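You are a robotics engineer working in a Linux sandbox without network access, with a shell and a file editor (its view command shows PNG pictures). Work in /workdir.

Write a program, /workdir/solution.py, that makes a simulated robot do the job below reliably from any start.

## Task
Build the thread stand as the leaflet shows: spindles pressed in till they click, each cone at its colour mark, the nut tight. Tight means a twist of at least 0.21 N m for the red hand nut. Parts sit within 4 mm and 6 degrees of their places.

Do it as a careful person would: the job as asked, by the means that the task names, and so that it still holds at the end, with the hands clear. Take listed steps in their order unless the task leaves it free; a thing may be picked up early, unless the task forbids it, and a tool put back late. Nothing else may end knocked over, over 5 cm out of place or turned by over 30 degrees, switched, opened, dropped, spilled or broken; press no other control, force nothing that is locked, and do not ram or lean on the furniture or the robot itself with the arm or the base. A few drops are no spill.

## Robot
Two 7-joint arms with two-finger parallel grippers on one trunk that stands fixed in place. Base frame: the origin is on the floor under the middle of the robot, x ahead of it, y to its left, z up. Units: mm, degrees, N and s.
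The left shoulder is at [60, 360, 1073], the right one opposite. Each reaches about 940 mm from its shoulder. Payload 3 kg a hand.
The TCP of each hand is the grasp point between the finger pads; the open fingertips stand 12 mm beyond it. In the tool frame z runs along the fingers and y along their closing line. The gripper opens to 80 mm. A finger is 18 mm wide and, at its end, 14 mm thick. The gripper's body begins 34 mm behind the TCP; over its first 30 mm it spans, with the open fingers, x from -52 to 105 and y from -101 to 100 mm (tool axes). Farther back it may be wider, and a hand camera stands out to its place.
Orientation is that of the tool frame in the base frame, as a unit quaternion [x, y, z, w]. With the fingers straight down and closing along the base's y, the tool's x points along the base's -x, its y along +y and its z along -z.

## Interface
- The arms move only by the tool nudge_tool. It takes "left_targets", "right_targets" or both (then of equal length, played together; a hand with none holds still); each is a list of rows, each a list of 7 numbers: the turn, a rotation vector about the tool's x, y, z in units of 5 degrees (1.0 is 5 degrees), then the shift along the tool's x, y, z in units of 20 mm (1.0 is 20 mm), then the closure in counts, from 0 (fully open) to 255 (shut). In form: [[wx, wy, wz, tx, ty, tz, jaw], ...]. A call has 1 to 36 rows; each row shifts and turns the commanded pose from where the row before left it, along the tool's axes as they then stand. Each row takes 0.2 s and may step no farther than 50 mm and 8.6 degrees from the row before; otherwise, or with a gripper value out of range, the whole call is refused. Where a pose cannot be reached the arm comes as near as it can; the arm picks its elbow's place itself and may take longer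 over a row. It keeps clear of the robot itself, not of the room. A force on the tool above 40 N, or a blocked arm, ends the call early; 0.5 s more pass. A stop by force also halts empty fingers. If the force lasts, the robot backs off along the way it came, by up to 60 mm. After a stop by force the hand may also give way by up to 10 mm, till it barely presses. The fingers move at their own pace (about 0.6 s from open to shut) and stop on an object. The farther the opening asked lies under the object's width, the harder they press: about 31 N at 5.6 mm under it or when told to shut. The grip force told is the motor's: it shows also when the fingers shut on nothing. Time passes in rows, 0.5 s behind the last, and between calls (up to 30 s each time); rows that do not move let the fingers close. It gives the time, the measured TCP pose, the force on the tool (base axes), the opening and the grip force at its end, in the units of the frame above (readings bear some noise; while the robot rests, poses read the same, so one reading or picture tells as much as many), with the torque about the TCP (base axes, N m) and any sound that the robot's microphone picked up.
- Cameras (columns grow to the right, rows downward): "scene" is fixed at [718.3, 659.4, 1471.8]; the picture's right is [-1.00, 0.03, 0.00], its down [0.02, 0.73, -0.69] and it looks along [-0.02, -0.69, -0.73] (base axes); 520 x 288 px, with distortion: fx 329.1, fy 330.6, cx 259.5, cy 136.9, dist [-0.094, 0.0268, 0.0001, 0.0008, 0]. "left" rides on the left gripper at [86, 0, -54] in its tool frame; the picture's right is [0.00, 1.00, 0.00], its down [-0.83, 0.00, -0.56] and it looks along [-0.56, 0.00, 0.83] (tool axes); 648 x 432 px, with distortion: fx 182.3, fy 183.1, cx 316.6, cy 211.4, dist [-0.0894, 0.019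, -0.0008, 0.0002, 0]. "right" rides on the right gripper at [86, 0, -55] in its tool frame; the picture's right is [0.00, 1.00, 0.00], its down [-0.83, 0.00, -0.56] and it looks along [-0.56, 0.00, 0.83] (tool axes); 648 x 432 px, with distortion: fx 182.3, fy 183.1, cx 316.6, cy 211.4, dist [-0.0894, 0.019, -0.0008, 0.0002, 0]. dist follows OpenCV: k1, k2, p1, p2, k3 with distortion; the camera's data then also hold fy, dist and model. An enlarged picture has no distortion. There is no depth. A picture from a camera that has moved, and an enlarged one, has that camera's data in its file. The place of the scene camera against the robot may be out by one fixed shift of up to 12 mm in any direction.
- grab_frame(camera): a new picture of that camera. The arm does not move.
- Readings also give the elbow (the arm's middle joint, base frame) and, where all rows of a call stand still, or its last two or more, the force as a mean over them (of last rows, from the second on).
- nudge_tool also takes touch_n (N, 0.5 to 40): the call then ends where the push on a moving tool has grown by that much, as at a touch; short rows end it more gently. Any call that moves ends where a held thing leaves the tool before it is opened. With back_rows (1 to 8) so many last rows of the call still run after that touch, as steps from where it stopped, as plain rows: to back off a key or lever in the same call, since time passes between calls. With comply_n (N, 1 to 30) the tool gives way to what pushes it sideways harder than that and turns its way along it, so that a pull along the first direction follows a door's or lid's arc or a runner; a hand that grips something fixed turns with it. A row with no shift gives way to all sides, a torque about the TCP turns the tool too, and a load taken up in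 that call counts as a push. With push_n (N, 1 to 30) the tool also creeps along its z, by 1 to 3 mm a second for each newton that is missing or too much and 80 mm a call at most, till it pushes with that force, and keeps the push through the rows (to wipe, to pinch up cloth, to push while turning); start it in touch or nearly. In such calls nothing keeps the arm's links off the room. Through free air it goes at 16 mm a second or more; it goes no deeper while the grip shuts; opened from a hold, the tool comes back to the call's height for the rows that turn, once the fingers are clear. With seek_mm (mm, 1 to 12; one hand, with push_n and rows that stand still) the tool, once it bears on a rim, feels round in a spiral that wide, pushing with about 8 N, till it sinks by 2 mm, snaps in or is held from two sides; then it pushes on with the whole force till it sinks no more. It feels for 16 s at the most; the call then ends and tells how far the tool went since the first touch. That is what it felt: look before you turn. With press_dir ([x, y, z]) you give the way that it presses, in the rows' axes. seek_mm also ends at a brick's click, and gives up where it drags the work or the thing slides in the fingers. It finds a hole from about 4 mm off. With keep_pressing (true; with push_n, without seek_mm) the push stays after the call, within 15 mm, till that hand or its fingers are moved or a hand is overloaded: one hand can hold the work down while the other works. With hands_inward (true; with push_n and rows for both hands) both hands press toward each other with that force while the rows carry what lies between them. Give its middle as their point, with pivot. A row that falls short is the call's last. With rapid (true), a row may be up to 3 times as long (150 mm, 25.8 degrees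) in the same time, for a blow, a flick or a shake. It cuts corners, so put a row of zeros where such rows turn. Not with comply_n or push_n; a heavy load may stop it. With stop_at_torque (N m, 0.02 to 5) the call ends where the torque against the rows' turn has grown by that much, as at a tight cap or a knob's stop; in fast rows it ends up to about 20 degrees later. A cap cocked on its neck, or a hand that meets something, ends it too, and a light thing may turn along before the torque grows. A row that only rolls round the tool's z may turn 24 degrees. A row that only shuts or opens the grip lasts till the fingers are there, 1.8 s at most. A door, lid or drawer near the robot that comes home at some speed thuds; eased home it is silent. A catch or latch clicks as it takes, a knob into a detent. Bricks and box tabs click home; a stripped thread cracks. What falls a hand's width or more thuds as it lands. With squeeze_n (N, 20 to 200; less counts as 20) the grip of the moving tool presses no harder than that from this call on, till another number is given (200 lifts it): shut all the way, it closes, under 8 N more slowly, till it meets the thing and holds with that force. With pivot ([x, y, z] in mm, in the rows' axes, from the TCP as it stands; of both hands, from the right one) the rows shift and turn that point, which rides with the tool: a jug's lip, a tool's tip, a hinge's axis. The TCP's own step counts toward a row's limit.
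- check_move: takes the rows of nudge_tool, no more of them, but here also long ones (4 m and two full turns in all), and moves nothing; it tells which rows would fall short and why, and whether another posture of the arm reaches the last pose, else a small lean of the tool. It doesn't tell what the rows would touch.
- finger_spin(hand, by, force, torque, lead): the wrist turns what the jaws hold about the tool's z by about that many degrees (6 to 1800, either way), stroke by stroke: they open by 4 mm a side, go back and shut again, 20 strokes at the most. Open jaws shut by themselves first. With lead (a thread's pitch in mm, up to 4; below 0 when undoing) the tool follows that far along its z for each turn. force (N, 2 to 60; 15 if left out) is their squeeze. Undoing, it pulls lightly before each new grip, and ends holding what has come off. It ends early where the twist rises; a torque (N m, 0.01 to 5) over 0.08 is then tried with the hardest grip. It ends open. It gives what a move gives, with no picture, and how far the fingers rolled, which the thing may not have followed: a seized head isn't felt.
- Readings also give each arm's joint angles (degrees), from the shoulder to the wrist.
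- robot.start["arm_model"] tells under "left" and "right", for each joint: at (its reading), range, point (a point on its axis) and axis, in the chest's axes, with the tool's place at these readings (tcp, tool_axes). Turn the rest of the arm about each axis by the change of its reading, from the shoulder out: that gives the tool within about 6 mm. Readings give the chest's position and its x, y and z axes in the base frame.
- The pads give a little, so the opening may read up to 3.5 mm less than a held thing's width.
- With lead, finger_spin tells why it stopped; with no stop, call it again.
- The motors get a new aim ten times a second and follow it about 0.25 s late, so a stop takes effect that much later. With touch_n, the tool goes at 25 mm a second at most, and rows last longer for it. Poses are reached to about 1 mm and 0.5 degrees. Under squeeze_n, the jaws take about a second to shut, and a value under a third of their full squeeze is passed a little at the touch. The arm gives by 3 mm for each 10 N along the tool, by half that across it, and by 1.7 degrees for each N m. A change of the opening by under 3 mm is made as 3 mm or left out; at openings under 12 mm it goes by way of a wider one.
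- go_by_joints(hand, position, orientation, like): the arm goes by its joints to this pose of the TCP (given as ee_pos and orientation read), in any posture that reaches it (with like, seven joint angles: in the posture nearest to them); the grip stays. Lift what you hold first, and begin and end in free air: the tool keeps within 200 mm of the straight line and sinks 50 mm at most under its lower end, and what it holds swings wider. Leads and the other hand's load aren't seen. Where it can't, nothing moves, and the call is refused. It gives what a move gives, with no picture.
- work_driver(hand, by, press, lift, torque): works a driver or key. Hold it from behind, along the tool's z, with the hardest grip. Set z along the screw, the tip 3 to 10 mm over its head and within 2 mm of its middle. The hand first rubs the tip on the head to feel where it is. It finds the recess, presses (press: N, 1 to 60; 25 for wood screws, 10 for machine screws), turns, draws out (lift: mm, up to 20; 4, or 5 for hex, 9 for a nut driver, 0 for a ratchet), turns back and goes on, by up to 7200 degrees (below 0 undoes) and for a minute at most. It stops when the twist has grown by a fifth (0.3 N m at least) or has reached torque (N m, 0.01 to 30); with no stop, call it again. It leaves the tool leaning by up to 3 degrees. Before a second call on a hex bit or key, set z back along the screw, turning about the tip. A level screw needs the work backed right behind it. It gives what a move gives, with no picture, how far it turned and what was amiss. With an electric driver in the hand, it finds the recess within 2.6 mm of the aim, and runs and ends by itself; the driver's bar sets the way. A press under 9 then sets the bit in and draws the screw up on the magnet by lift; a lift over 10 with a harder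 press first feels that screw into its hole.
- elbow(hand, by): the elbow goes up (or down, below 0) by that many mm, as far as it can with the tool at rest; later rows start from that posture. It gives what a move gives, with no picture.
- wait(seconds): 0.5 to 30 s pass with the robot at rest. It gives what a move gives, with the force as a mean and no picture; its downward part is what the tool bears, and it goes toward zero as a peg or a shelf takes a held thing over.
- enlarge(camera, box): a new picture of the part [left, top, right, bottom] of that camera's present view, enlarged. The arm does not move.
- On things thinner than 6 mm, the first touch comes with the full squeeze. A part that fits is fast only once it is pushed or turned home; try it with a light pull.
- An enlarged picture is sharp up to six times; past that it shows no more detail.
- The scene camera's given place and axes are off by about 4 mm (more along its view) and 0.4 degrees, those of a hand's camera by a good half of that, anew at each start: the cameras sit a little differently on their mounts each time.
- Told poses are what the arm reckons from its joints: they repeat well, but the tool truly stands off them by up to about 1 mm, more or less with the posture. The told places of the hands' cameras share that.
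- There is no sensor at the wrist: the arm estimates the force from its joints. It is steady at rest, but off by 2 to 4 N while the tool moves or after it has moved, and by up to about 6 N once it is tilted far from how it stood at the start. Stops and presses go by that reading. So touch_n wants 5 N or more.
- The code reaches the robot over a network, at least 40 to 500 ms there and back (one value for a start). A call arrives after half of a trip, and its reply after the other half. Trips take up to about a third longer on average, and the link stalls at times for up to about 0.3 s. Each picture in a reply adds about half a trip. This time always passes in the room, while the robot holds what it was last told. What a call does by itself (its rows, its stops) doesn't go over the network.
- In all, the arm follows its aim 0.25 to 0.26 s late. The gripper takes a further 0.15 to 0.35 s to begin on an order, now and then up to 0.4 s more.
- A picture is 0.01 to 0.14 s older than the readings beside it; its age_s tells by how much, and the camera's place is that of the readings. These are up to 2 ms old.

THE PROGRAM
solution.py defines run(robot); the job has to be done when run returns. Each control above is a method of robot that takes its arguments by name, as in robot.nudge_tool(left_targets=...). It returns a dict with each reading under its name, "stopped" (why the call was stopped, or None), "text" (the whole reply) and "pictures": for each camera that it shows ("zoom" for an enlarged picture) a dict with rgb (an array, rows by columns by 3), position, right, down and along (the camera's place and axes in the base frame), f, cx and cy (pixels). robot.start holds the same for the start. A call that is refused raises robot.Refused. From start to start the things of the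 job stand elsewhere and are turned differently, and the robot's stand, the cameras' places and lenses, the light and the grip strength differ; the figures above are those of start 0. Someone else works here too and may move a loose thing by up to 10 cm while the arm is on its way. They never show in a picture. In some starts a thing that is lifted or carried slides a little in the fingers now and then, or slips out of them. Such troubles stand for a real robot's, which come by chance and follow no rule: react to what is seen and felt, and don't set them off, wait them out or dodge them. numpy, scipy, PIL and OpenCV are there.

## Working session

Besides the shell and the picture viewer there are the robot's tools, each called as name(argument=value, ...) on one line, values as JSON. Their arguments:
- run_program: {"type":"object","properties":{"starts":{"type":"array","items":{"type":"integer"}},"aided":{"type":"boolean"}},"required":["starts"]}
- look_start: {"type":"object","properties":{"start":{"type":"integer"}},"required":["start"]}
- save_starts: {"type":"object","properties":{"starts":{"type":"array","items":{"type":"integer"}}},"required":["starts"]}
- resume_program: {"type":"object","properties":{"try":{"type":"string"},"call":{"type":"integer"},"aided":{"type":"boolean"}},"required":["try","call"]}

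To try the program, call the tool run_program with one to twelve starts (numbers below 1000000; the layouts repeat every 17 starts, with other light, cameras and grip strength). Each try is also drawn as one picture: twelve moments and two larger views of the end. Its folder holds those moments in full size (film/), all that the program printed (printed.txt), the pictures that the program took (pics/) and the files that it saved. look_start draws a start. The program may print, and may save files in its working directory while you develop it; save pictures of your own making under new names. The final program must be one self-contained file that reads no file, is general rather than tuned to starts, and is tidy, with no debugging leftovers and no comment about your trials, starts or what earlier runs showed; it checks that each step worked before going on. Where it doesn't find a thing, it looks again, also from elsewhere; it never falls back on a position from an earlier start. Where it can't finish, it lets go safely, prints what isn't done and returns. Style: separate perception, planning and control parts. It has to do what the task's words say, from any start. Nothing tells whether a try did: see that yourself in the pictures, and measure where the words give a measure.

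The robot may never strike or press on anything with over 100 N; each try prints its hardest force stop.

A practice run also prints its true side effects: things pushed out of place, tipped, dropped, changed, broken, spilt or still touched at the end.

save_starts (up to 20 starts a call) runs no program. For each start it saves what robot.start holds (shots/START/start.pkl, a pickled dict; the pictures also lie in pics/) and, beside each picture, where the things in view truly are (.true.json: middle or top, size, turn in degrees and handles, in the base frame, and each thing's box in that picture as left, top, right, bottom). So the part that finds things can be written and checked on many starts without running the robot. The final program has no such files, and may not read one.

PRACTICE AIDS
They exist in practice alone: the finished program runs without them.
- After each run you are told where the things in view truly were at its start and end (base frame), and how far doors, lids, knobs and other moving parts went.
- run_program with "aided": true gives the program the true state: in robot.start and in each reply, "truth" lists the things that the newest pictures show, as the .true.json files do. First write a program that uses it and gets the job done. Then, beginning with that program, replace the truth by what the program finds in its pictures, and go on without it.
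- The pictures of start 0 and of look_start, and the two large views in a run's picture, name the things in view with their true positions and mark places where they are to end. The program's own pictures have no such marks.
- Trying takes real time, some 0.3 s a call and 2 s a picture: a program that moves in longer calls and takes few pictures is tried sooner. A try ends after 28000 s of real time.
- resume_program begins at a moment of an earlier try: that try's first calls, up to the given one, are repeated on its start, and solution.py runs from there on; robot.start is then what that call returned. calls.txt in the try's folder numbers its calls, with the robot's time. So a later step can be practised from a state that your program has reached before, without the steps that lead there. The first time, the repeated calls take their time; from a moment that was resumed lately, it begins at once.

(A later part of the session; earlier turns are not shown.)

```bash
cd /workdir && cat src/c_plan.py
```

```text
# ================================================================== planning
@dataclass(frozen=True)
class Handling:
    """How a kind of part is taken. A hold is the TCP's distance behind its axis and above its foot."""
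    width: float
    opening: float
    holds: tuple
    leans: tuple = (20, 25, 30, 35, 40)
    faces: tuple = ()


HANDLING = {
    "spindle": Handling(10, 24, ((0, 76), (0, 88)), (25, 30, 35, 40, 50)),
    "plate": Handling(56, 69, ((1, 16.5), (4, 16.5))),
    "holder": Handling(29.5, 44, ((0, 26), (4, 26))),
    "cone": Handling(40, 56, ((0, 88), (0, 98))),
    "mast": Handling(16, 32, ((0, 168),), (40, 45), (0, 90, 180, 270)),
    "bar": Handling(22, 38, ((0, 17), (20, 17), (40, 17)), (20, 30, 35, 40), (90, 270)),
    "nut": Handling(30, 44, ((1, 17),), (30, 35, 40)),
}

# A fallen part is taken this far from its foot, by a hand that leans back and then tips it up.
RIGHTING_HOLDS = {"spindle": 72.0, "holder": 20.0, "cone": 80.0, "mast": 135.0}
RIGHTING_LEAN = -24.0


def sag(kind):
    """How far a part may slide down in the fingers and still be held."""
    return 30.0 if HEIGHT[kind] > 50 else 4.0


def headroom(balls, obstacles, margins):
    """How far each set of balls (x, y, z, radius) must rise to clear the obstacles by each margin."""
    need, lowest = np.zeros((len(margins), len(balls))), balls[..., 2] - balls[..., 3]
    rows, columns = np.nonzero(lowest < obstacles[:, 6].max() + max(margins))
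    balls, lowest = balls[rows, columns], lowest[rows, columns]
    for prism in obstacles:
        low = np.flatnonzero(lowest < prism[6] + max(margins))
        distance = np.maximum(side_distance(balls[low], prism), 0)
        for lifts, margin in zip(need, margins):
            slack = (balls[low, 3] + margin) ** 2 - distance ** 2
            over = low[slack > 0]
            np.maximum.at(lifts, rows[over], prism[6] + np.sqrt(slack[slack > 0]) - balls[over, 2])
    return need


def hand_balls(opening):
    """The hand as points and balls (x, y, z, radius) in the tool frame."""
    balls = [(90, 0, -66, 20), (66, 0, -75, 8), (54, 0, -80, 8), (42, 0, -85, 8),
             (0, 0, -135, 46), (0, 0, -170, 50), (0, 0, -207, 55)]
    for z, x, part, side in itertools.product(range(12, -31, -7), (-9, 0, 9), (0, 0.5, 1), (1, -1)):
        balls.append((x, side * (opening / 2 + part * np.interp(z, (-23, -6), (26, 14.5))), z, 0))
    for z, y in itertools.product((-36, -46, -58, -72, -88, -106), np.linspace(-101, 101, 31)):
        half = np.interp(z, (-106, -36), (31, 18.5))
        balls += [(x, y, z, 0) for x in np.linspace(-half, half, 6 if z == -36 else 2)]
    balls += [(*corner, 0) for corner in itertools.product(
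        (-28, -40, -52), (-16, -8, 0, 8, 16), (-46, -58, -70, -82))]
    return np.array(balls, float)


class Linkage:
    """The kinematics of one arm, for telling beforehand what it can reach."""

    def __init__(self, start, side, pose):
        model, chest = start["arm_model"][side], np.array(start["chest axes"], float)
        self.joints = np.array(model["point"]) @ chest + start["chest position"]
        self.axes = np.array(model["axis"]) @ chest
        self.rest, self.rest_pose = np.array(model["at"], float), pose
        self.low, self.high = np.array(model["range"], float).T

    def azimuth(self, poses):
        return bearing(poses[..., :3] - self.joints[0])

    def forward(self, angles):
        """Joint places, joint axes, TCP and tool axes for rows of joint angles."""
        turn, shift = np.tile(np.eye(3), (len(angles), 1, 1)), np.zeros((len(angles), 3))
        joints, axes = [], []
        for joint, axis, change in zip(self.joints, self.axes, np.radians(angles - self.rest).T):
            joints.append(turn @ joint + shift)
            axes.append(turn @ axis)
            turn = turn @ Rotation.from_rotvec(np.outer(change, axis)).as_matrix()
            shift = joints[-1] - turn @ joint
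        return (np.stack(joints, 1), np.stack(axes, 1), turn @ self.rest_pose[:3] + shift,
                turn @ attitude(self.rest_pose).as_matrix())

    def solve(self, poses):
        """For each pose, with the elbow up: the strain of the posture (inf out of reach), its angles."""
        swing = self.azimuth(poses) - self.azimuth(self.rest_pose)
        angles = np.tile([0.0, 35.0, 0.0, 85.0, 0.0, 35.0, 0.0], (len(poses), 1))
        angles[:, 0] = self.rest[0] + self.axes[0, 2] * swing
        angles[:, 6] = self.rest[6] + self.axes[6, 2] * (poses[:, 3] - self.rest_pose[3] - swing)
        wanted, elbow_up = attitude(poses).as_matrix(), 0.02 * np.eye(7)[[2] * len(poses), None]
        low, high = self.low + (5, 5, 5, 32, 5, 5, 5), self.high - 5
        for _ in range(30):
            stiffness = np.where((angles < low) | (angles > high), 0.3, 1e-3)
            angles = np.clip(angles, low, high)
            joints, axes, tcp, tool = self.forward(angles)
            twist = Rotation.from_matrix(wanted @ tool.swapaxes(1, 2)).as_rotvec()
            miss = np.c_[(poses[:, :3] - tcp) / 300, twist, -0.02 * np.radians(angles[:, 2])]
            slopes = np.concatenate([np.cross(axes, tcp[:, None] - joints) / 300, axes], 2)
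            slopes = np.concatenate([slopes, elbow_up.swapaxes(1, 2)], 2)
            step = np.linalg.solve(slopes @ slopes.swapaxes(1, 2) + stiffness[:, None] * np.eye(7),
                                   slopes @ miss[..., None])[..., 0]
            angles = angles + np.clip(np.degrees(step), -20, 20)
        room = np.minimum(angles - low, high - angles)
        strain = 0.3 * np.maximum((12, 12, 12, 22, 12, 12, 12) - room, 0).sum(1)
        strain += 0.05 * np.abs(angles[:, 2]) + 0.15 * np.maximum(5 - angles[:, 1], 0)
        return np.where(np.abs(miss[:, :6]).max(1) < 0.004, strain, np.inf), angles

    def body(self, poses, angles, opening):
        """The hand, wrist and forearm at each pose, as balls in the base frame."""
        hand, joints = hand_balls(opening), self.forward(angles)[0]
        places = hand[:, :3] @ attitude(poses).as_matrix().swapaxes(1, 2) + poses[:, None, :3]
        forearm = np.stack([joints[:, 5] + t * (joints[:, 3] - joints[:, 5])
                            for t in (0, 0.25, 0.5)], 1)
        radii = np.tile(np.r_[hand[:, 3], 70, 70, 60], (len(poses), 1))
        return np.dstack([np.concatenate([places, forearm], 1), radii])


@dataclass(frozen=True)
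class Grip:
    side: str
    lean: float
    behind: float
    above: float

    def pose(self, place, yaw):
        return np.r_[place + self.above * UP - self.behind * heading(yaw), yaw, self.lean]

    def place(self, pose):
        return pose[:3] - self.above * UP + self.behind * heading(pose[3])


def hand_yaws(linkage, thing, faces):
    """The yaws at which a hand may hold a thing by these faces, or by any side if it has none."""
    if faces:
        return [thing.yaw + face + turn for face in faces
                for turn in (-720, -360, 0, 360) if abs(thing.yaw + face + turn) < 330]
    azimuth = linkage.azimuth(thing.place)
    return [thing.yaw + 5.0 * (round((azimuth - thing.yaw) / 5) + step) for step in range(-16, 17)]


def rate_poses(linkage, poses, opening, obstacles, rise):
    """The cost of being at each pose and rising from there, and how much higher the hand has room."""
    cost, angles = linkage.solve(poses)
    usable, lift = np.isfinite(cost), np.full(len(poses), np.inf)
    if usable.any():
        poses = poses[usable]
        tight, roomy, wide = headroom(linkage.body(poses, angles[usable], opening), obstacles, (3.5, 7, 14))
        cost[usable] = (np.maximum(cost[usable], linkage.solve(shifted(poses, rise * UP))[0])
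                        + 0.12 * tight + 2.0 * (roomy > tight + 4) + 1.0 * (wide > tight + 11)
                        + 0.015 * np.abs(poses[:, 3] - linkage.azimuth(poses))
                        + 0.04 * np.maximum(np.abs(poses[:, 1] - linkage.joints[0, 1]) - 540, 0))
        lift[usable] = tight
    return cost, lift


def rate_grips(linkage, side, thing, obstacles, rise, drop=0.0, handling=None):
    """The best way for each grip to be at a thing and rise from there: grip -> (cost, pose).

    Where the hand finds no room, it may stay up to drop mm higher.
    """
    handling, best = handling or HANDLING[thing.kind], {}
    options = [(Grip(side, lean, *hold), yaw) for lean in handling.leans
               for hold in handling.holds for yaw in hand_yaws(linkage, thing, handling.faces)]
    poses = np.array([grip.pose(thing.place, yaw) for grip, yaw in options])
    costs, lifts = rate_poses(linkage, poses, handling.opening, obstacles, rise)
    for (grip, _), pose, cost, lift in zip(options, poses, costs, lifts):
        cost += 0.1 * abs(grip.behind) + 0.5 * handling.holds.index((grip.behind, grip.above))
        if lift <= drop and cost < best.get(grip, (np.inf,))[0]:
            best[grip] = (cost, shifted(pose, lift * UP))
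    return best


@dataclass
class Goal:
    """Where a part is to stand, and how it gets there.

    Its foot meets the stand at the height mouth, the guide is what to sight before that,
    and the part may be let go up to drop mm above its seat.
    """
    thing: Thing
    mouth: float
    guide: Thing = None
    drop: float = 0.0


@dataclass
class Transfer:
    thing: Thing
    goal: Goal
    grip: Grip
    pick: np.ndarray
    release: np.ndarray
    opening: float = 0.0


class Scene:
    """What is known to lie about, and what has been fitted to the base."""

    def __init__(self):
        self.base = self.rack = self.leaflet = None
        self.loose, self.fallen, self.fitted, self.holes, self.marks = [], [], [], [], {}

    def parts(self, kind, colour=""):
        return [thing for thing in self.loose + self.fallen if (thing.kind, thing.colour) == (kind, colour)]

    def lacks(self, kind, colour):
        known = sum((thing.part, thing.colour) == (kind, colour) for thing in self.things())
        return known < (1 if colour else COUNT[kind])

    def still_to_fit(self):
        counts = {kind: count - sum(thing.kind == kind for thing in self.fitted) for kind, count in COUNT.items()}
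        return [f"{count} {kind}{'s' * (count > 1)}" for kind, count in counts.items() if count]

    def things(self):
        return [*filter(None, (self.base, self.rack, self.leaflet)), *self.fitted, *self.loose, *self.fallen]

    def obstacles(self, without=None):
        return prisms([thing for thing in self.things() if thing is not without])

    def ground(self, without=None):
        """The obstacles and the table, for a hand that may go down till it touches them."""
        table = (700, 0, 0, 900, 900, 0, TABLE)
        return np.vstack([self.obstacles(without), table]) - (0, 0, 0, 0, 0, 0, 3)

    def hole_of(self, thing):
        """The hole of the rack that a rod stands or leans in, if any."""
        return next((hole for hole in self.holes if hole.kind == thing.kind
                     and apart(hole.place, thing.place) < 0.16 * HEIGHT[thing.kind]), None)

    def footing(self, thing):
        """The height at which a dropped thing rests, if it is upright."""
        return TABLE + RACK_FLOOR if self.hole_of(thing) else floor(thing.place, self.obstacles(thing))

    def bed(self, thing):
        """Gives a fallen part the height and slope at which it rests on what lies under it."""
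        spans, slopes = np.linspace(-0.45, 0.45, 31) * HEIGHT[thing.part], np.linspace(-0.6, 0.6, 25)
        points = thing.place + np.outer(spans, heading(thing.yaw))
        middles = (floor(points, self.obstacles(thing)) - np.outer(slopes, spans)).max(1)
        best = (middles + np.abs(slopes)).argmin()
        thing.place[2], thing.slope = middles[best], slopes[best]
        return thing

    def notice(self, found, view, area):
        """Takes in what a view shows. A part found in a new place replaces one that it misses."""
        confirmed = []
        for thing in found:
            if thing.kind == "spindle" and self.rack and not self.hole_of(thing):
                continue
            known = [other for other in self.parts(thing.kind, thing.colour)
                     if apart(other.place, thing.place) < 10]
            if known:
                known[0].place = thing.place
                known[0].yaw = thing.yaw if thing.kind == "bar" else known[0].yaw
            else:
                self.loose.append(thing)
            confirmed += known or [thing]
        for thing in confirmed:
            kin = [other for other in self.loose + self.fitted if other.name == thing.name]
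            missed = [other for other in self.parts(thing.kind, thing.colour)
                      if other not in confirmed and within(other.place, area)
                      and view.shows(other.point(z=HEIGHT[other.kind]))]
            if missed and len(kin) > (1 if thing.colour else COUNT[thing.kind]):
                self.loose.remove(missed[0])

    def set_rack(self, rack, parts):
        self.rack, self.holes = rack, copy.deepcopy(parts)
        self.loose = [thing for thing in self.loose if thing.kind != "spindle"] + parts

    def move_base(self, base, marks):
        if self.base and apart(base.place, self.base.place) < 3 and abs(base.yaw - self.base.yaw) < 1:
            return
        for thing in self.fitted:
            thing.place = base.point(*turned(thing.place - self.base.place, -self.base.yaw))
            thing.yaw += base.yaw - self.base.yaw
        self.base, self.marks = base, self.marks or marks

    def goal(self, kind, station, colour=""):
        def on_base(kind, z, colour=""):
            return Thing(kind, self.base.point(ROW_X, station, z), self.base.yaw, colour)

        if kind == "spindle":
            return Goal(on_base(kind, SPINDLE_LOOSE), TABLE + BOSS_TOP, on_base("boss", 0))
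        if kind == "mast":
            return Goal(on_base(kind, MAST_HOME), TABLE + SOCKET_TOP, on_base("socket", 0))
        if kind in ("bar", "nut"):
            seat = MAST_HOME + BAR_SEAT + (HEIGHT["bar"] if kind == "nut" else 0)
            return Goal(on_base(kind, seat), TABLE + MAST_HOME + HEIGHT["mast"],
                        on_base("mast", MAST_HOME), 8.0 if kind == "nut" else 0.0)
        seat = BOSS_TOP + (0 if kind == "plate" else HEIGHT["plate"])
        return Goal(on_base(kind, seat, colour), TABLE + SPINDLE_HOME + HEIGHT["spindle"],
                    on_base("spindle", SPINDLE_HOME), 20.0 if kind == "cone" else 55.0)

    def resting_places(self, kind, area=(570, 750, -200, 201)):
        """Goals where a part can be left for a new grip, roomiest first."""
        if kind == "spindle":
            goals = [self.goal(kind, station) for station in sorted(STATIONS, key=abs)]
            return [goal for goal in goals if all(apart(goal.thing.place, thing.place) > 10
                                                  for thing in self.fitted + self.loose)]
        return [Goal(Thing(kind, spot), TABLE) for spot in self.free_spots(area, HANDLING[kind].width / 2 + 6)]

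    def free_spots(self, area, least_room):
        spots = level_grid(area, TABLE, 10.0).reshape(-1, 3)
        room = np.min([side_distance(spots, prism) for prism in self.obstacles()], 0)
        merit, found = np.minimum(room, 65 + least_room) - 0.04 * np.abs(spots[:, 1]), []
        merit[room < least_room] = -np.inf
        while len(found) < 12 and np.isfinite(merit.max()):
            found.append(spots[merit.argmax()])
            merit[np.linalg.norm(spots - found[-1], axis=1) < 40] = -np.inf
        return found


def plan_transfer(scene, linkages, things, goal):
    """The easiest way to take one of the things to the goal with one hand, or None."""
    best, least = None, np.inf
    for side, linkage in linkages.items():
        releases = rate_grips(linkage, side, goal.thing, scene.obstacles(),
                              goal.mouth - goal.thing.place[2] + 15 + sag(goal.thing.kind), goal.drop)
        for thing in things if releases else ():
            picks = rate_grips(linkage, side, thing, scene.obstacles(thing), 70)
            for grip in [grip for grip in picks if grip in releases]:
                if picks[grip][0] + releases[grip][0] < least:
                    least = picks[grip][0] + releases[grip][0]
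                    best = Transfer(thing, goal, grip, picks[grip][1], releases[grip][1])
    return best


def plan_next(scene, linkages, things, goal):
    """A transfer to the goal, or else to a place from which a second one gets there."""
    transfer = things and plan_transfer(scene, linkages, things, goal)
    for rest in () if transfer or not things else scene.resting_places(goal.thing.kind):
        if plan_transfer(scene, linkages, [rest.thing], goal):
            transfer = plan_transfer(scene, linkages, things, rest)
            if transfer:
                break
    return transfer


def righting_pick(scene, linkage, thing):
    """The cost and pose for taking a fallen part so that the hand can tip it upright."""
    s = RIGHTING_HOLDS[thing.part]
    place = thing.point(s - HEIGHT[thing.part] / 2, 0.0, max(radius_at(thing.part, s), LOWEST_TCP))
    poses = np.array([(*place, yaw, RIGHTING_LEAN) for yaw in hand_yaws(linkage, thing, (0,))])
    costs, lifts = rate_poses(linkage, poses, HANDLING[thing.part].opening, scene.ground(thing), 100)
    costs[(lifts > 2) | (abs(thing.slope) > 0.01)] = np.inf
    return costs.min(), poses[costs.argmin()]


def plan_righting(scene, linkages, thing):
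    """A transfer that stands a fallen part up at a resting place, or None."""
    kind, best, least = thing.part, None, 14.0
    usual, obstacles = HANDLING[kind], scene.ground(thing)
    steep = Handling(usual.width, usual.opening, ((0, RIGHTING_HOLDS[kind]),),
                     (RIGHTING_LEAN + 90 + TAPERS[kind][1],), usual.faces)
    goals = scene.resting_places(kind, (570, 880, -400, 401))
    for side, linkage in linkages.items():
        pick_cost, pick = righting_pick(scene, linkage, thing)
        for goal in goals if pick_cost < least else ():
            releases = rate_grips(linkage, side, goal.thing, obstacles, 60, 22 * (kind == "holder"), steep)
            for grip, (cost, release) in releases.items():
                cost += pick_cost + 0.01 * abs(release[3] - pick[3])
                if cost < least:
                    best, least = Transfer(thing, goal, grip, pick, release, usual.opening), cost
    return best


def can_swing(scene, thing, pivot, angle):
    """Whether a fallen part has room to turn about a point."""
    outline = thing.place + turned(underside(thing.kind), thing.yaw) - pivot
    points = np.vstack([pivot + turned(outline, angle * part) for part in (0.35, 0.7, 1.0)])
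    return floor(points, scene.obstacles(thing)).max() < thing.point(HEIGHT[thing.part] / 2 * np.sign(thing.slope))[2] + 4


def fetching_picks(scene, linkage, side, thing):
    """Ways to take a fallen part as it lies, easiest first: (cost, grip, pose, opening, face).

    The hand may stand askew, as the part turns into line when the fingers close.
    """
    kind, obstacles, found = thing.part, scene.ground(), []
    for skew, along, spare in itertools.product((0, 20, -20, 38, -38, 52, -52),
                                                (0, 0.22, -0.22, 0.4, -0.4), (32, 18, 10)):
        s = HEIGHT[kind] * (0.5 + along)
        slant, radius = np.radians(abs(skew)), radius_at(kind, s)
        opening = 2 * radius / np.cos(slant) + 18 * np.tan(slant) + spare
        height = max(radius + 5, LOWEST_TCP)
        place = thing.point(along * HEIGHT[kind], 0.0, height)
        if opening > 80 or (along and kind == "holder") or (skew and not can_swing(scene, thing, place, skew)):
            continue
        poses = np.array([(*place, yaw, lean) for lean in (0, 15, 30, 45)
                          for yaw in hand_yaws(linkage, thing, (skew, 180 + skew))])
        for pose, cost, lift in zip(poses, *rate_poses(linkage, poses, opening, obstacles, 100)):
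            face = 180 * (abs(wrap(pose[3] - thing.yaw)) > 90)
            grip = Grip(side, pose[4], along * HEIGHT[kind] * (1 if face else -1), height)
            if lift <= 2 and cost < 14:
                found.append((cost + 0.07 * abs(skew) + 4 * abs(along) - 0.1 * spare, grip, pose, opening, face))
    return sorted(found, key=lambda way: way[0])


def plan_fetch(scene, linkages, thing):
    """A transfer that lays a fallen part down where it can be stood up, or None."""
    ways = sorted((way for side, linkage in linkages.items()
                   for way in fetching_picks(scene, linkage, side, thing)[:6]), key=lambda way: way[0])
    others = copy.copy(scene)
    others.fallen = [other for other in scene.fallen if other is not thing]
    spots = others.free_spots((560, 760, -400, 401), TAPERS[thing.part][0] + 12) if ways else ()
    yaws = sorted(range(-135, 181, 45), key=lambda yaw: abs(wrap(yaw - thing.yaw)))
    for yaw, spot in itertools.product(yaws, spots):
        laid = Thing(thing.kind, spot, yaw, thing.colour)
        outline = spot + turned(underside(thing.kind), yaw)
        if (min(side_distance(outline, prism).min() for prism in others.obstacles()) < 12
                or outline[:, 0].min() < WORK_AREA[0] + 15
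                or min(righting_pick(others, linkage, laid)[0] for linkage in linkages.values()) > 6
                or not plan_righting(others, linkages, laid)):
            continue
        for _, grip, pick, opening, face in ways:
            same = Handling(0, HANDLING[thing.part].opening + 10, ((grip.behind, grip.above),), (grip.lean,), (face,))
            release = rate_grips(linkages[grip.side], grip.side, laid, others.obstacles(), 100, 0, same).get(grip)
            if release and release[0] < 8 and abs(release[1][3] - pick[3]) < 200:
                return Transfer(thing, Goal(laid, TABLE), grip, pick, release[1], opening)
    return None


def has_room(scene, linkage, pose, thing):
    """Whether the open hand at a pose is clear of all but the thing that it is to take."""
    body = linkage.body(pose[None], linkage.solve(pose[None])[1], HANDLING[thing.kind].opening)
    return not headroom(body, scene.obstacles(thing), (0.5,)).any()


def overhead(place, height, yaw, lean):
    """The pose with the TCP at a height and the camera straight over a place."""
    pose = np.r_[place[:2], height, yaw, lean]
    return shifted(pose, -attitude(pose).apply(CAMERA_PLACE) * (1, 1, 0))


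def plan_look(linkage, place, height):
    """The easiest pose with the camera straight over a place, or as near to that as the arm gets."""
    azimuth = linkage.azimuth(place)
    poses = np.array([overhead(place - short * heading(azimuth), height, azimuth + turn, lean)
                      for short in range(0, 201, 40) for lean in (35, 25, 45, 15, 5) for turn in (0, 25, -25)])
    strain = np.maximum(linkage.solve(poses)[0], linkage.solve(shifted(poses, (1060 - height) * UP))[0] - 3)
    return poses[np.argmin(strain + 0.1 * np.arange(len(poses)) + 5 * (np.arange(len(poses)) // 15))]


def waypoints(start, stops, pace, turn_pace):
    """Poses along straight lines through the stops, with a pause before each line."""
    path = []
    for a, b in zip([start, *stops], stops):
        count = int(max(np.linalg.norm(b[:3] - a[:3]) / pace, np.hypot(*(b - a)[3:]) / turn_pace)) + 1
        path += [a] + [a + (b - a) * (step + 1) / count for step in range(count)]


def nearest(path, pose):
    """The pose on a path that is nearest to the given one."""
    steps = np.diff(path, axis=0)
    parts = np.clip(((pose - path[:-1]) * steps).sum(1) / ((steps ** 2).sum(1) + 1e-9), 0, 1)
    feet = path[:-1] + parts[:, None] * steps
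    return feet[np.linalg.norm(feet - pose, axis=1).argmin()]


def stroke_range(linkage, poses):
    """The first and last index of the longest run of poses that the arm reaches with ease."""
    easy = np.r_[False, linkage.solve(poses)[0] < 6, False]
    starts, ends = np.flatnonzero(np.diff(easy)).reshape(-1, 2).T
    return max(zip(starts, ends - 1), key=lambda run: run[1] - run[0], default=(0, 0))


def safe_height(scene, linkage, poses, opening, cargo=None, doubt=100.0, without=None, extra=()):
    """How high the TCP must be for the hand and its cargo to be clear at all these poses.

    Things on the table count wider by the doubt, as they may have been moved since they were seen.
    """
    body = linkage.body(poses, linkage.solve(poses)[1], opening)
    if cargo is not None:
        places = cargo @ attitude(poses).as_matrix().swapaxes(1, 2) + poses[:, None, :3]
        body = np.concatenate([body, np.dstack([places, np.zeros(places.shape[:2])])], 1)
    movable = [thing for thing in scene.loose + scene.fallen
               if thing.place[2] < TABLE + 1 and thing is not without]
    obstacles = np.vstack([scene.obstacles(), prisms(extra), prisms(movable, swell=doubt)])
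    return float((poses[:, 2] + headroom(body, obstacles, (12.0,))[0]).max())


def crossings(linkage, start, end, laden):
    """Ways from over one pose to over another, with what each costs in mm of height.

    A wide turn is made about a wrist that has room for it. A part may go round what is tall.
    """
    if abs(end[3] - start[3]) > 100:
        wrist = np.array([630.0, 0.55 * linkage.joints[0, 1], 0.0])
        turns = np.linspace(start, end, int(abs(end[3] - start[3]) / 45) + 2)[:, 3:]
        return [(0.0, [start, *((*(wrist + WRIST_TO_TCP * np.sin(np.radians(lean)) * heading(yaw)), yaw, lean)
                                for yaw, lean in turns), end])]
    ways = [(0.0, [start, end])]
    for back in (40.0, 80.0, 120.0, 160.0) if laden else ():
        corners = [shifted(pose, -back * heading(pose[3])) for pose in (start, end)]
        ways += [(20 + 0.1 * back, [start, corners[0], end]), (25 + 0.1 * back, [start, *corners, end])]
    return ways


def plan_route(scene, linkage, start, end, opening, cargo, extra):
    """Stops on the lowest way up, across and down."""
    best, least = None, np.inf
    for cost, way in crossings(linkage, start, end, cargo is not None):
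        stops = np.array(way)
        stops[:, 2] = start[2]
        if cost + max(start[2], end[2]) > least:
            continue
        stops[:, 2] = safe_height(scene, linkage, waypoints(stops[0], stops, 12.0, 5.0), opening, cargo, extra=extra)
        stops[1:, 2] = max(stops[0, 2], end[2])
        if cost + stops[-1, 2] < least and (
                best is None or linkage.solve(waypoints(stops[0], stops, 40.0, 10.0))[0].max() < 10):
            best, least = stops, cost + stops[-1, 2]
    return [*best, end]
```

```bash
cd /workdir && cat src/d_arm.py dev/tail.py
```

```text
# ================================================================== control
class Trouble(Exception):
    """A step did not work; another try may."""


class Lost(Exception):
    """The job cannot go on."""


class Arm:
    """Moves one hand. It keeps the pose wanted last, the pose commanded and the pose measured."""

    def __init__(self, robot, side):
        self.robot, self.side, self.outward = robot, side, 1 if side == "left" else -1
        self.opening, self.hold, self.clicked = 80.0, None, False
        self.read(robot.start, 180.0 * self.outward)
        self.command(self.pose)
        self.linkage = Linkage(robot.start, side, self.pose)
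        self.camera = Camera(robot, side)

    def read(self, reply, near_yaw):
        self.rotation = Rotation.from_quat(reply[f"{self.side}_orientation"])
        x, y, z = self.rotation.as_matrix().T
        self.pose = np.r_[reply[f"{self.side}_ee_pos"], near_yaw + wrap(bearing(y) + 90 - near_yaw),
                          np.degrees(np.arctan2(x[2], -z[2]))]
        self.force = np.array(reply[f"{self.side}_wrist_force"])
        self.twist = reply[f"{self.side}_torque"][2]
        self.gap, self.joints = reply[f"{self.side}_finger_gap"], reply[f"{self.side}_joint angles"]
        self.clicked |= bool(re.search("heard:.*(snap|click)", reply["text"]))

    def own(self, pose):
        """A pose of the left hand, mirrored if this is the right one."""
        return np.array(pose) * (1, self.outward, 1, self.outward, 1)

    def command(self, pose):
        self.wanted, self.commanded = pose, (pose[:3], attitude(pose))

    def rows(self, path):
        rows, (place, rotation) = [], self.commanded
        for pose, turned_to in zip(path, attitude(path)):
            step = np.r_[(rotation.inv() * turned_to).as_rotvec(degrees=True) / 5,
                         rotation.inv().apply(pose[:3] - place) / 20]
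            rows.append([*step.round(6).tolist(), 255 * (1 - self.opening / 80)])
            place, rotation = pose[:3], turned_to
        return {f"{self.side}_targets": rows}

    def follow(self, *stops, pace=35.0, turn_pace=7.0, rest=1, **guards):
        """Goes through the stops, pace mm a row. Returns whether it got through unstopped."""
        return self.play(waypoints(self.wanted, stops, pace, turn_pace), rest, **guards)

    def play(self, path, rest=1, **guards):
        path = np.vstack([path, *[path[-1]] * rest])
        for part in np.array_split(path, (len(path) + 35) // 36):
            reply = self.robot.nudge_tool(**self.rows(part), **guards)
            self.read(reply, part[len(part) // 2, 3])
            stopped = reply["stopped"] or "out of reach" in reply["text"]
            if "row's line" in reply["text"]:
                self.command(nearest(np.vstack([self.wanted, part]), self.pose))
            else:
                self.command(self.pose if stopped else part[-1])
            if "left the tool" in reply["text"]:
                self.grip(self.opening)
            if self.hold and self.gap < 4:
                raise Trouble(f"the {self.hold.thing.name} slipped out of the fingers")
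            if stopped:
                return False
        return True

    def move(self, *stops, **options):
        """Goes through free air; a steady miss of the end is made good in the moves that follow."""
        if not self.follow(*stops, **options):
            raise Trouble("the hand was stopped on its way")
        miss = self.pose - self.wanted
        if np.any(np.abs(miss) > (15, 15, 15, 5, 5)):
            self.command(self.pose)
            raise Trouble("the hand fell short of its place")
        trust = np.where(np.abs(miss) > (1.2, 1.2, 1.2, 0.7, 0.7), 0.8, 0.35)
        self.commanded = (self.wanted + trust * miss)[:3], Rotation.from_rotvec(
            trust[3:].max() * (self.rotation * self.commanded[1].inv()).as_rotvec()) * self.commanded[1]

    def take_posture(self, pose):
        """Goes to a pose by the joints, in the posture that the plans count on."""
        angles = self.linkage.solve(pose[None])[1][0]
        self.read(self.robot.go_by_joints(hand=self.side, position=pose[:3].tolist(), like=angles.tolist(),
                                          orientation=attitude(pose).as_quat().tolist()), pose[3])
        self.command(pose)

    def settle(self, pose, point=np.zeros(3), slack=0.7):
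        """Goes to a pose until a point of the tool frame is over where that pose puts it."""
        place = pose[:3] + attitude(pose).apply(point)
        for _ in range(3):
            self.move(pose, pace=10.0)
            if apart(self.locate(point), place) < slack + 0.004 * np.linalg.norm(point):
                break

    def lower(self, height, touch=6.0, pace=2.5):
        """Goes straight down to a TCP height. Returns False where it meets something before."""
        bottom, before = np.r_[self.wanted[:2], height, self.wanted[3:]], np.inf
        while not self.follow(bottom, pace=pace, touch_n=touch):
            if before - self.pose[2] < 1.5 or self.pose[2] < height + 1:
                return False
            before = self.pose[2]
        return True

    def rise(self, by, pace=10.0):
        self.move(np.r_[self.wanted[:2], self.pose[2] + by, self.wanted[3:]], pace=pace)

    def grip(self, opening):
        self.opening = opening
        row = [0.0] * 6 + [255 * (1 - opening / 80)]
        self.read(self.robot.nudge_tool(**{f"{self.side}_targets": [row]}), self.pose[3])

    def locate(self, point):
        return self.pose[:3] + self.rotation.apply(point)

    def in_tool(self, points):
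        return self.rotation.inv().apply(points - self.pose[:3])

    def wide(self):
        return self.camera.wide(self.pose[:3])

    def sight(self, thing, reach=6.0, sinks=(), **options):
        """The thing as a close-up shows it near where it is expected, or None."""
        view = self.camera.close_up(self.in_tool(extent(thing, sinks)), self.pose[:3])
        return recognise(view, thing, reach, sinks, **options)

    def sight_fallen(self, guess):
        reach = HEIGHT[guess.part] / 2 + 12
        points = guess.place + turned([(x, y, 0) for x in (-reach, reach) for y in (-30, 30)], guess.yaw)
        return recognise_fallen(self.camera.close_up(self.in_tool(points), self.pose[:3]), guess)

    def sight_held(self, thing, lean, reach, sinks=()):
        """The like for a held thing, in the frame of a hand at the origin with that lean."""
        tool = attitude((0, 0, 0, 0, lean))
        points = tool.inv().apply(extent(thing, sinks))
        return recognise(self.camera.close_up(points, np.zeros(3), tool.as_matrix()), thing, reach, sinks)




# ======== DEV HARNESS
import pickle,time,traceback,os,sys
np.set_printoptions(precision=1,suppress=True,linewidth=200)
LOG=open('log.txt','w'); VIEWS=[]; STATE={'calls':0,'truth':None,'time':0}
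def log(*a): print(*a,file=LOG,flush=True)
_print=print
def print(*a,**k):
    if 'file' in k: _print(*a,**k)
    else: _print('!!',*a,file=LOG,flush=True); ONLY and 'LOST' not in a or _print(*a)
class Spy:
    def __init__(s,r): s.r=r; s.start=r.start; s.Refused=r.Refused
    def __getattr__(s,n):
        f=getattr(s.r,n)
        def g(**k):
            o=f(**k); STATE['calls']+=1; STATE['time']=o.get('time',STATE['time'])
            if o.get('truth'): STATE['truth']=o['truth']
            return o
        return g
def _wrap(cls,name,after=None,before=None):
    f=getattr(cls,name)
    def g(s,*a,**k):
        if before: before(s,*a,**k)
        r=f(s,*a,**k)
        if after: after(s,r,*a,**k)
        return r
    setattr(cls,name,g)
def _extra(t): return [l.replace('the force on the tool changed by as much as was asked','touch').replace('the commanded pose now','cmd')[:130] for l in t.split('\n') if not (l.startswith(('left','right','chest','time')) and ': ' in l and (l.split(': ')[1][:1] in '[-0123456789'))]
def _pl(f):
    def g(s,p,*a,**k):
        try: return f(s,p,*a,**k)
        finally: _plog(s,0,p,*a,**k)
    return g
Arm.play=_pl(Arm.play)
_plog=(lambda s,r,p,*a,**k: log('   ',STATE['calls'],s.side[0],p[-1],'e',s.pose-p[-1],'F',s.force,'T',s.twist,'g',s.gap,'q%d,%d'%tuple(s.joints[1:3]),'touch' if 'touch_n' in k else '',_extra(s.text) or ''))
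_wrap(Arm,'grip',lambda s,r,o: log('   ',STATE['calls'],s.side[0],'grip',o,s.gap,s.pose,'F',s.force,'T',s.twist,_extra(s.text) or ''))
def _tr(th):
    T=[t for t in STATE['truth'] or [] if (th.colour or {'boss':'base','socket':'base','stud':'mast'}.get(th.kind,th.kind)) in t['name'] and apart(t['centre'],th.place)<(30 if th.kind not in('boss',) else 140)]
    return [(t['centre'][:2],t['foot_top_z'],t['yaw'],t['tilt']) for t in T]
_fo=fit_outline
def fit_outline(*a,**k):
    r=_fo(*a,**k); STATE['q']=r[2]; STATE.setdefault('qs',[]).append(r); return r
_rec=recognise
def recognise(view,thing,reach,rise=(),**k):
    STATE['qs']=[]; r=_rec(view,thing,reach,rise,**k); VIEWS[-1]['thing']=dict(thing.__dict__); VIEWS[-1]['rise']=rise
    if r: STATE['q']=[x[2] for x in STATE['qs'] if x[0] is r.place][0]
    log('  see',len(VIEWS)-1,thing.name,thing.place,'d',r.place-thing.place if r else None,'yaw %.1f'%r.yaw if r else '','q %.2f'%STATE['q'],_tr(thing)); return r
VF=open('views.pkl','wb')
def _flush():
    if VIEWS and VIEWS[-1]: pickle.dump(VIEWS[-1],VF); VF.flush(); VIEWS[-1]=None
def _held(s,r,th,*a,**k):
    h=s.hold
    for t in STATE['truth'] or []:
        if h.thing.kind in t['name'] and np.linalg.norm(t['centre']-s.pose[:3])<(110 if h.thing.kind=='mast' else 60) and (h.thing.kind=='cone')==('thread cone' in t['name']):
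            log('  held',t['name'],'true centre in hand frame',turned(t['centre']-s.pose[:3],-s.pose[3]),'model',attitude((0,0,0,0,s.pose[4])).apply(h.foot)+HEIGHT[h.thing.kind]/2*UP,'tilt',t['tilt'])
_wrap(Arm,'sight_held',_held)
def _lost(s):
    log('RECOVER',[(t['name'],t['centre'],t['yaw'],t['tilt']) for t in STATE['truth'] or [] if t['tilt']>3 and 'leaflet' not in t['name']])
_wrap(Builder,'recover',lambda s,r,a: _lost(s))
_wrap(Builder,'take_fallen',before=lambda s,arm,t: log('NOTE take',t.thing.name,t.grip,t.pick,'->',t.goal.thing.kind,t.release,round(t.opening)))
_wrap(Builder,'put_back',before=lambda s,arm: log('NOTE put back'))
_rf=recognise_fallen
def recognise_fallen(view,g):
    STATE['qs']=[]; r=_rf(view,g); VIEWS[-1]['guess']=dict(g.__dict__)
    log('NOTE fallen',len(VIEWS)-1,g.name,(r or g).place,round((r or g).yaw),'q %.2f'%max(x[2] for x in STATE['qs']),bool(r),[(t['centre'],t['yaw'],t['tilt']) for t in STATE['truth'] or [] if t['tilt']>20 and g.part in t['name']]); return r
_ss=spot_standing
def spot_standing(view,*a):
    STATE['qs']=[]; r=_ss(view,*a); r and log('NOTE standing',len(VIEWS)-1,r.name,r.place,round(r.yaw),'q %.2f'%max(x[2] for x in STATE['qs'])); return r
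SAB={}
_play=Arm.play
def _sab(s,path,rest=1,**k):
    if s.hold and s.hold.in_sight and SAB.get(s.hold.thing.kind) and len(path)>9 and np.ptp(path[:,:2],axis=0).max()>60:
        rng=np.random.default_rng(int(s.pose[0]*100+s.pose[1]*10+STATE['calls']))
        if rng.random()<SAB.get('p',1):
            SAB[s.hold.thing.kind]-=1; n=rng.integers(1,len(path)-4); key=f'{s.side}_targets'; rows=s.rows(path)[key]
            for r in rows[n:]: r[6]=255*(1-min(s.gap+12,80)/80)
            for i in range(0,len(rows),36): s.read(s.robot.nudge_tool(**{key:rows[i:i+36]}),path[min(i+18,len(path)-1),3])
            s.command(s.pose); s.grip(0.0); log('NOTE sabotage',path[min(n+2,len(path)-1)],s.gap); raise Trouble('dropped')
    return _play(s,path,rest,**k)
Arm.play=_sab
_take=Builder.take
def _slide(s,arm,thing,pose):
    if SAB.get('slide '+thing.kind):
        d=SAB['slide '+thing.kind].pop(0); log('NOTE slide',d); thing=Thing(thing.kind,thing.place+d*UP,thing.yaw,thing.colour); pose=shifted(pose,d*UP)
    return _take(s,arm,thing,pose)
Builder.take=_slide
_wrap(Arm,'take_posture',lambda s,r,p: log('NOTE posture',s.side,s.joints,s.pose-p))
_read=Arm.read
def _rd(s,reply,y): s.text=reply['text']; _read(s,reply,y)
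Arm.read=_rd
def _keep(s,v,picture,tcp,tool=None):
    _flush(); p=dict(picture); p['rgb']=cv2.imencode('.png',p['rgb'])[1]
    VIEWS.append(dict(pic=p,origin=v.origin,axes=v.axes,wood=s.wood,tcp=tcp,truth=STATE['truth'],side=s.side,call=STATE['calls']))
_wrap(Camera,'view',_keep)
_wrap(Camera,'calibrate_on_parallax',lambda s,r,t,c,d: log('  parallax',d,c,s.place))
_wrap(Builder,'pick',before=lambda s,arm,t: log('PICK',t.thing.name,t.thing.place,t.grip,t.pick,'->',t.release))
_wrap(Builder,'survey',lambda s,r,*a,**k: log('  survey',len(VIEWS)-1,' '.join('%s%d'%(k[0],sum(t.kind==k for t in s.scene.loose)) for k in COUNT)))
def _save(b,i):
    d=dict(step=i,scene=b.scene,arms={k:({n:v for n,v in a.__dict__.items() if n not in('robot','camera')},{n:v for n,v in a.camera.__dict__.items() if n!='robot'}) for k,a in b.arms.items()})
    pickle.dump(_plain(d),open('state_%02d.pkl'%i,'wb')); log('STEP',i,'calls',STATE['calls'],'time',STATE['time'])
def _plain(o):
    if isinstance(o,(Thing,Scene,Linkage,View,Hold,Grip)): return ('@',type(o).__name__,_plain(o.__dict__))
    if isinstance(o,dict): return {k:_plain(v) for k,v in o.items()}
    if type(o) in(list,tuple): return type(o)(_plain(v) for v in o)
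    return o
def _rich(o):
    if type(o) is tuple and len(o)==3 and isinstance(o[0],str) and o[0]=='@':
        r=object.__new__(globals()[o[1]]); r.__dict__.update(_rich(o[2])); return r
    if isinstance(o,dict): return {k:_rich(v) for k,v in o.items()}
    if type(o) in(list,tuple): return type(o)(_rich(v) for v in o)
    return o
def _load(robot,blob):
    d=_rich(pickle.loads(blob)); b=object.__new__(Builder); b.robot=robot; b.underway=False; b.scene=d['scene']; b.arms={}
    for k,(a,c) in d['arms'].items():
        arm=object.__new__(Arm); arm.__dict__.update(a); arm.robot=robot; arm.camera=object.__new__(Camera); arm.camera.__dict__.update(c); arm.camera.robot=robot; b.arms[k]=arm
    b.linkages={k:a.linkage for k,a in b.arms.items()}
    return b,d['step']
def run(robot):
    robot=Spy(robot); t0=time.time(); skip=None
    try:
        if RESUME: b,first=_load(robot,open(RESUME,'rb').read())
        else: b=Builder(robot); b.get_ready(); first=0
        for i,step in enumerate(b.steps()):
            if i<first or (ONLY and i not in ONLY) or step[0]==skip: continue
            _save(b,i); log('====',step)
            try: b.fit(*step)
            except Lost as e:
                print('LOST',e)
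                if not ONLY: raise
                skip=step[0]
                b.withdraw(); b.underway=False
        _save(b,19)
        if 'extra' in globals(): extra(b)
        else: b.withdraw(); b.robot.grab_frame(camera='scene'); log('FINAL',[(t['name'],t['centre'],t['yaw'],t['tilt']) for t in STATE['truth'] or [] if re.search('bar|mast|nut|base',t['name'])])
    except Exception:
        log(traceback.format_exc()); _print(traceback.format_exc().split('\n')[-2][-100:])
        try:
            for a in b.arms.values(): a.wide()
            robot.grab_frame(camera='scene'); log([(t['name'],t['centre'],t['tilt']) for t in STATE['truth'] if t['tilt']>3])
        except Exception: pass
    finally:
        _flush(); log('END',STATE['calls'],STATE['time'],'real',round(time.time()-t0),'cpu',round(time.process_time()))
```

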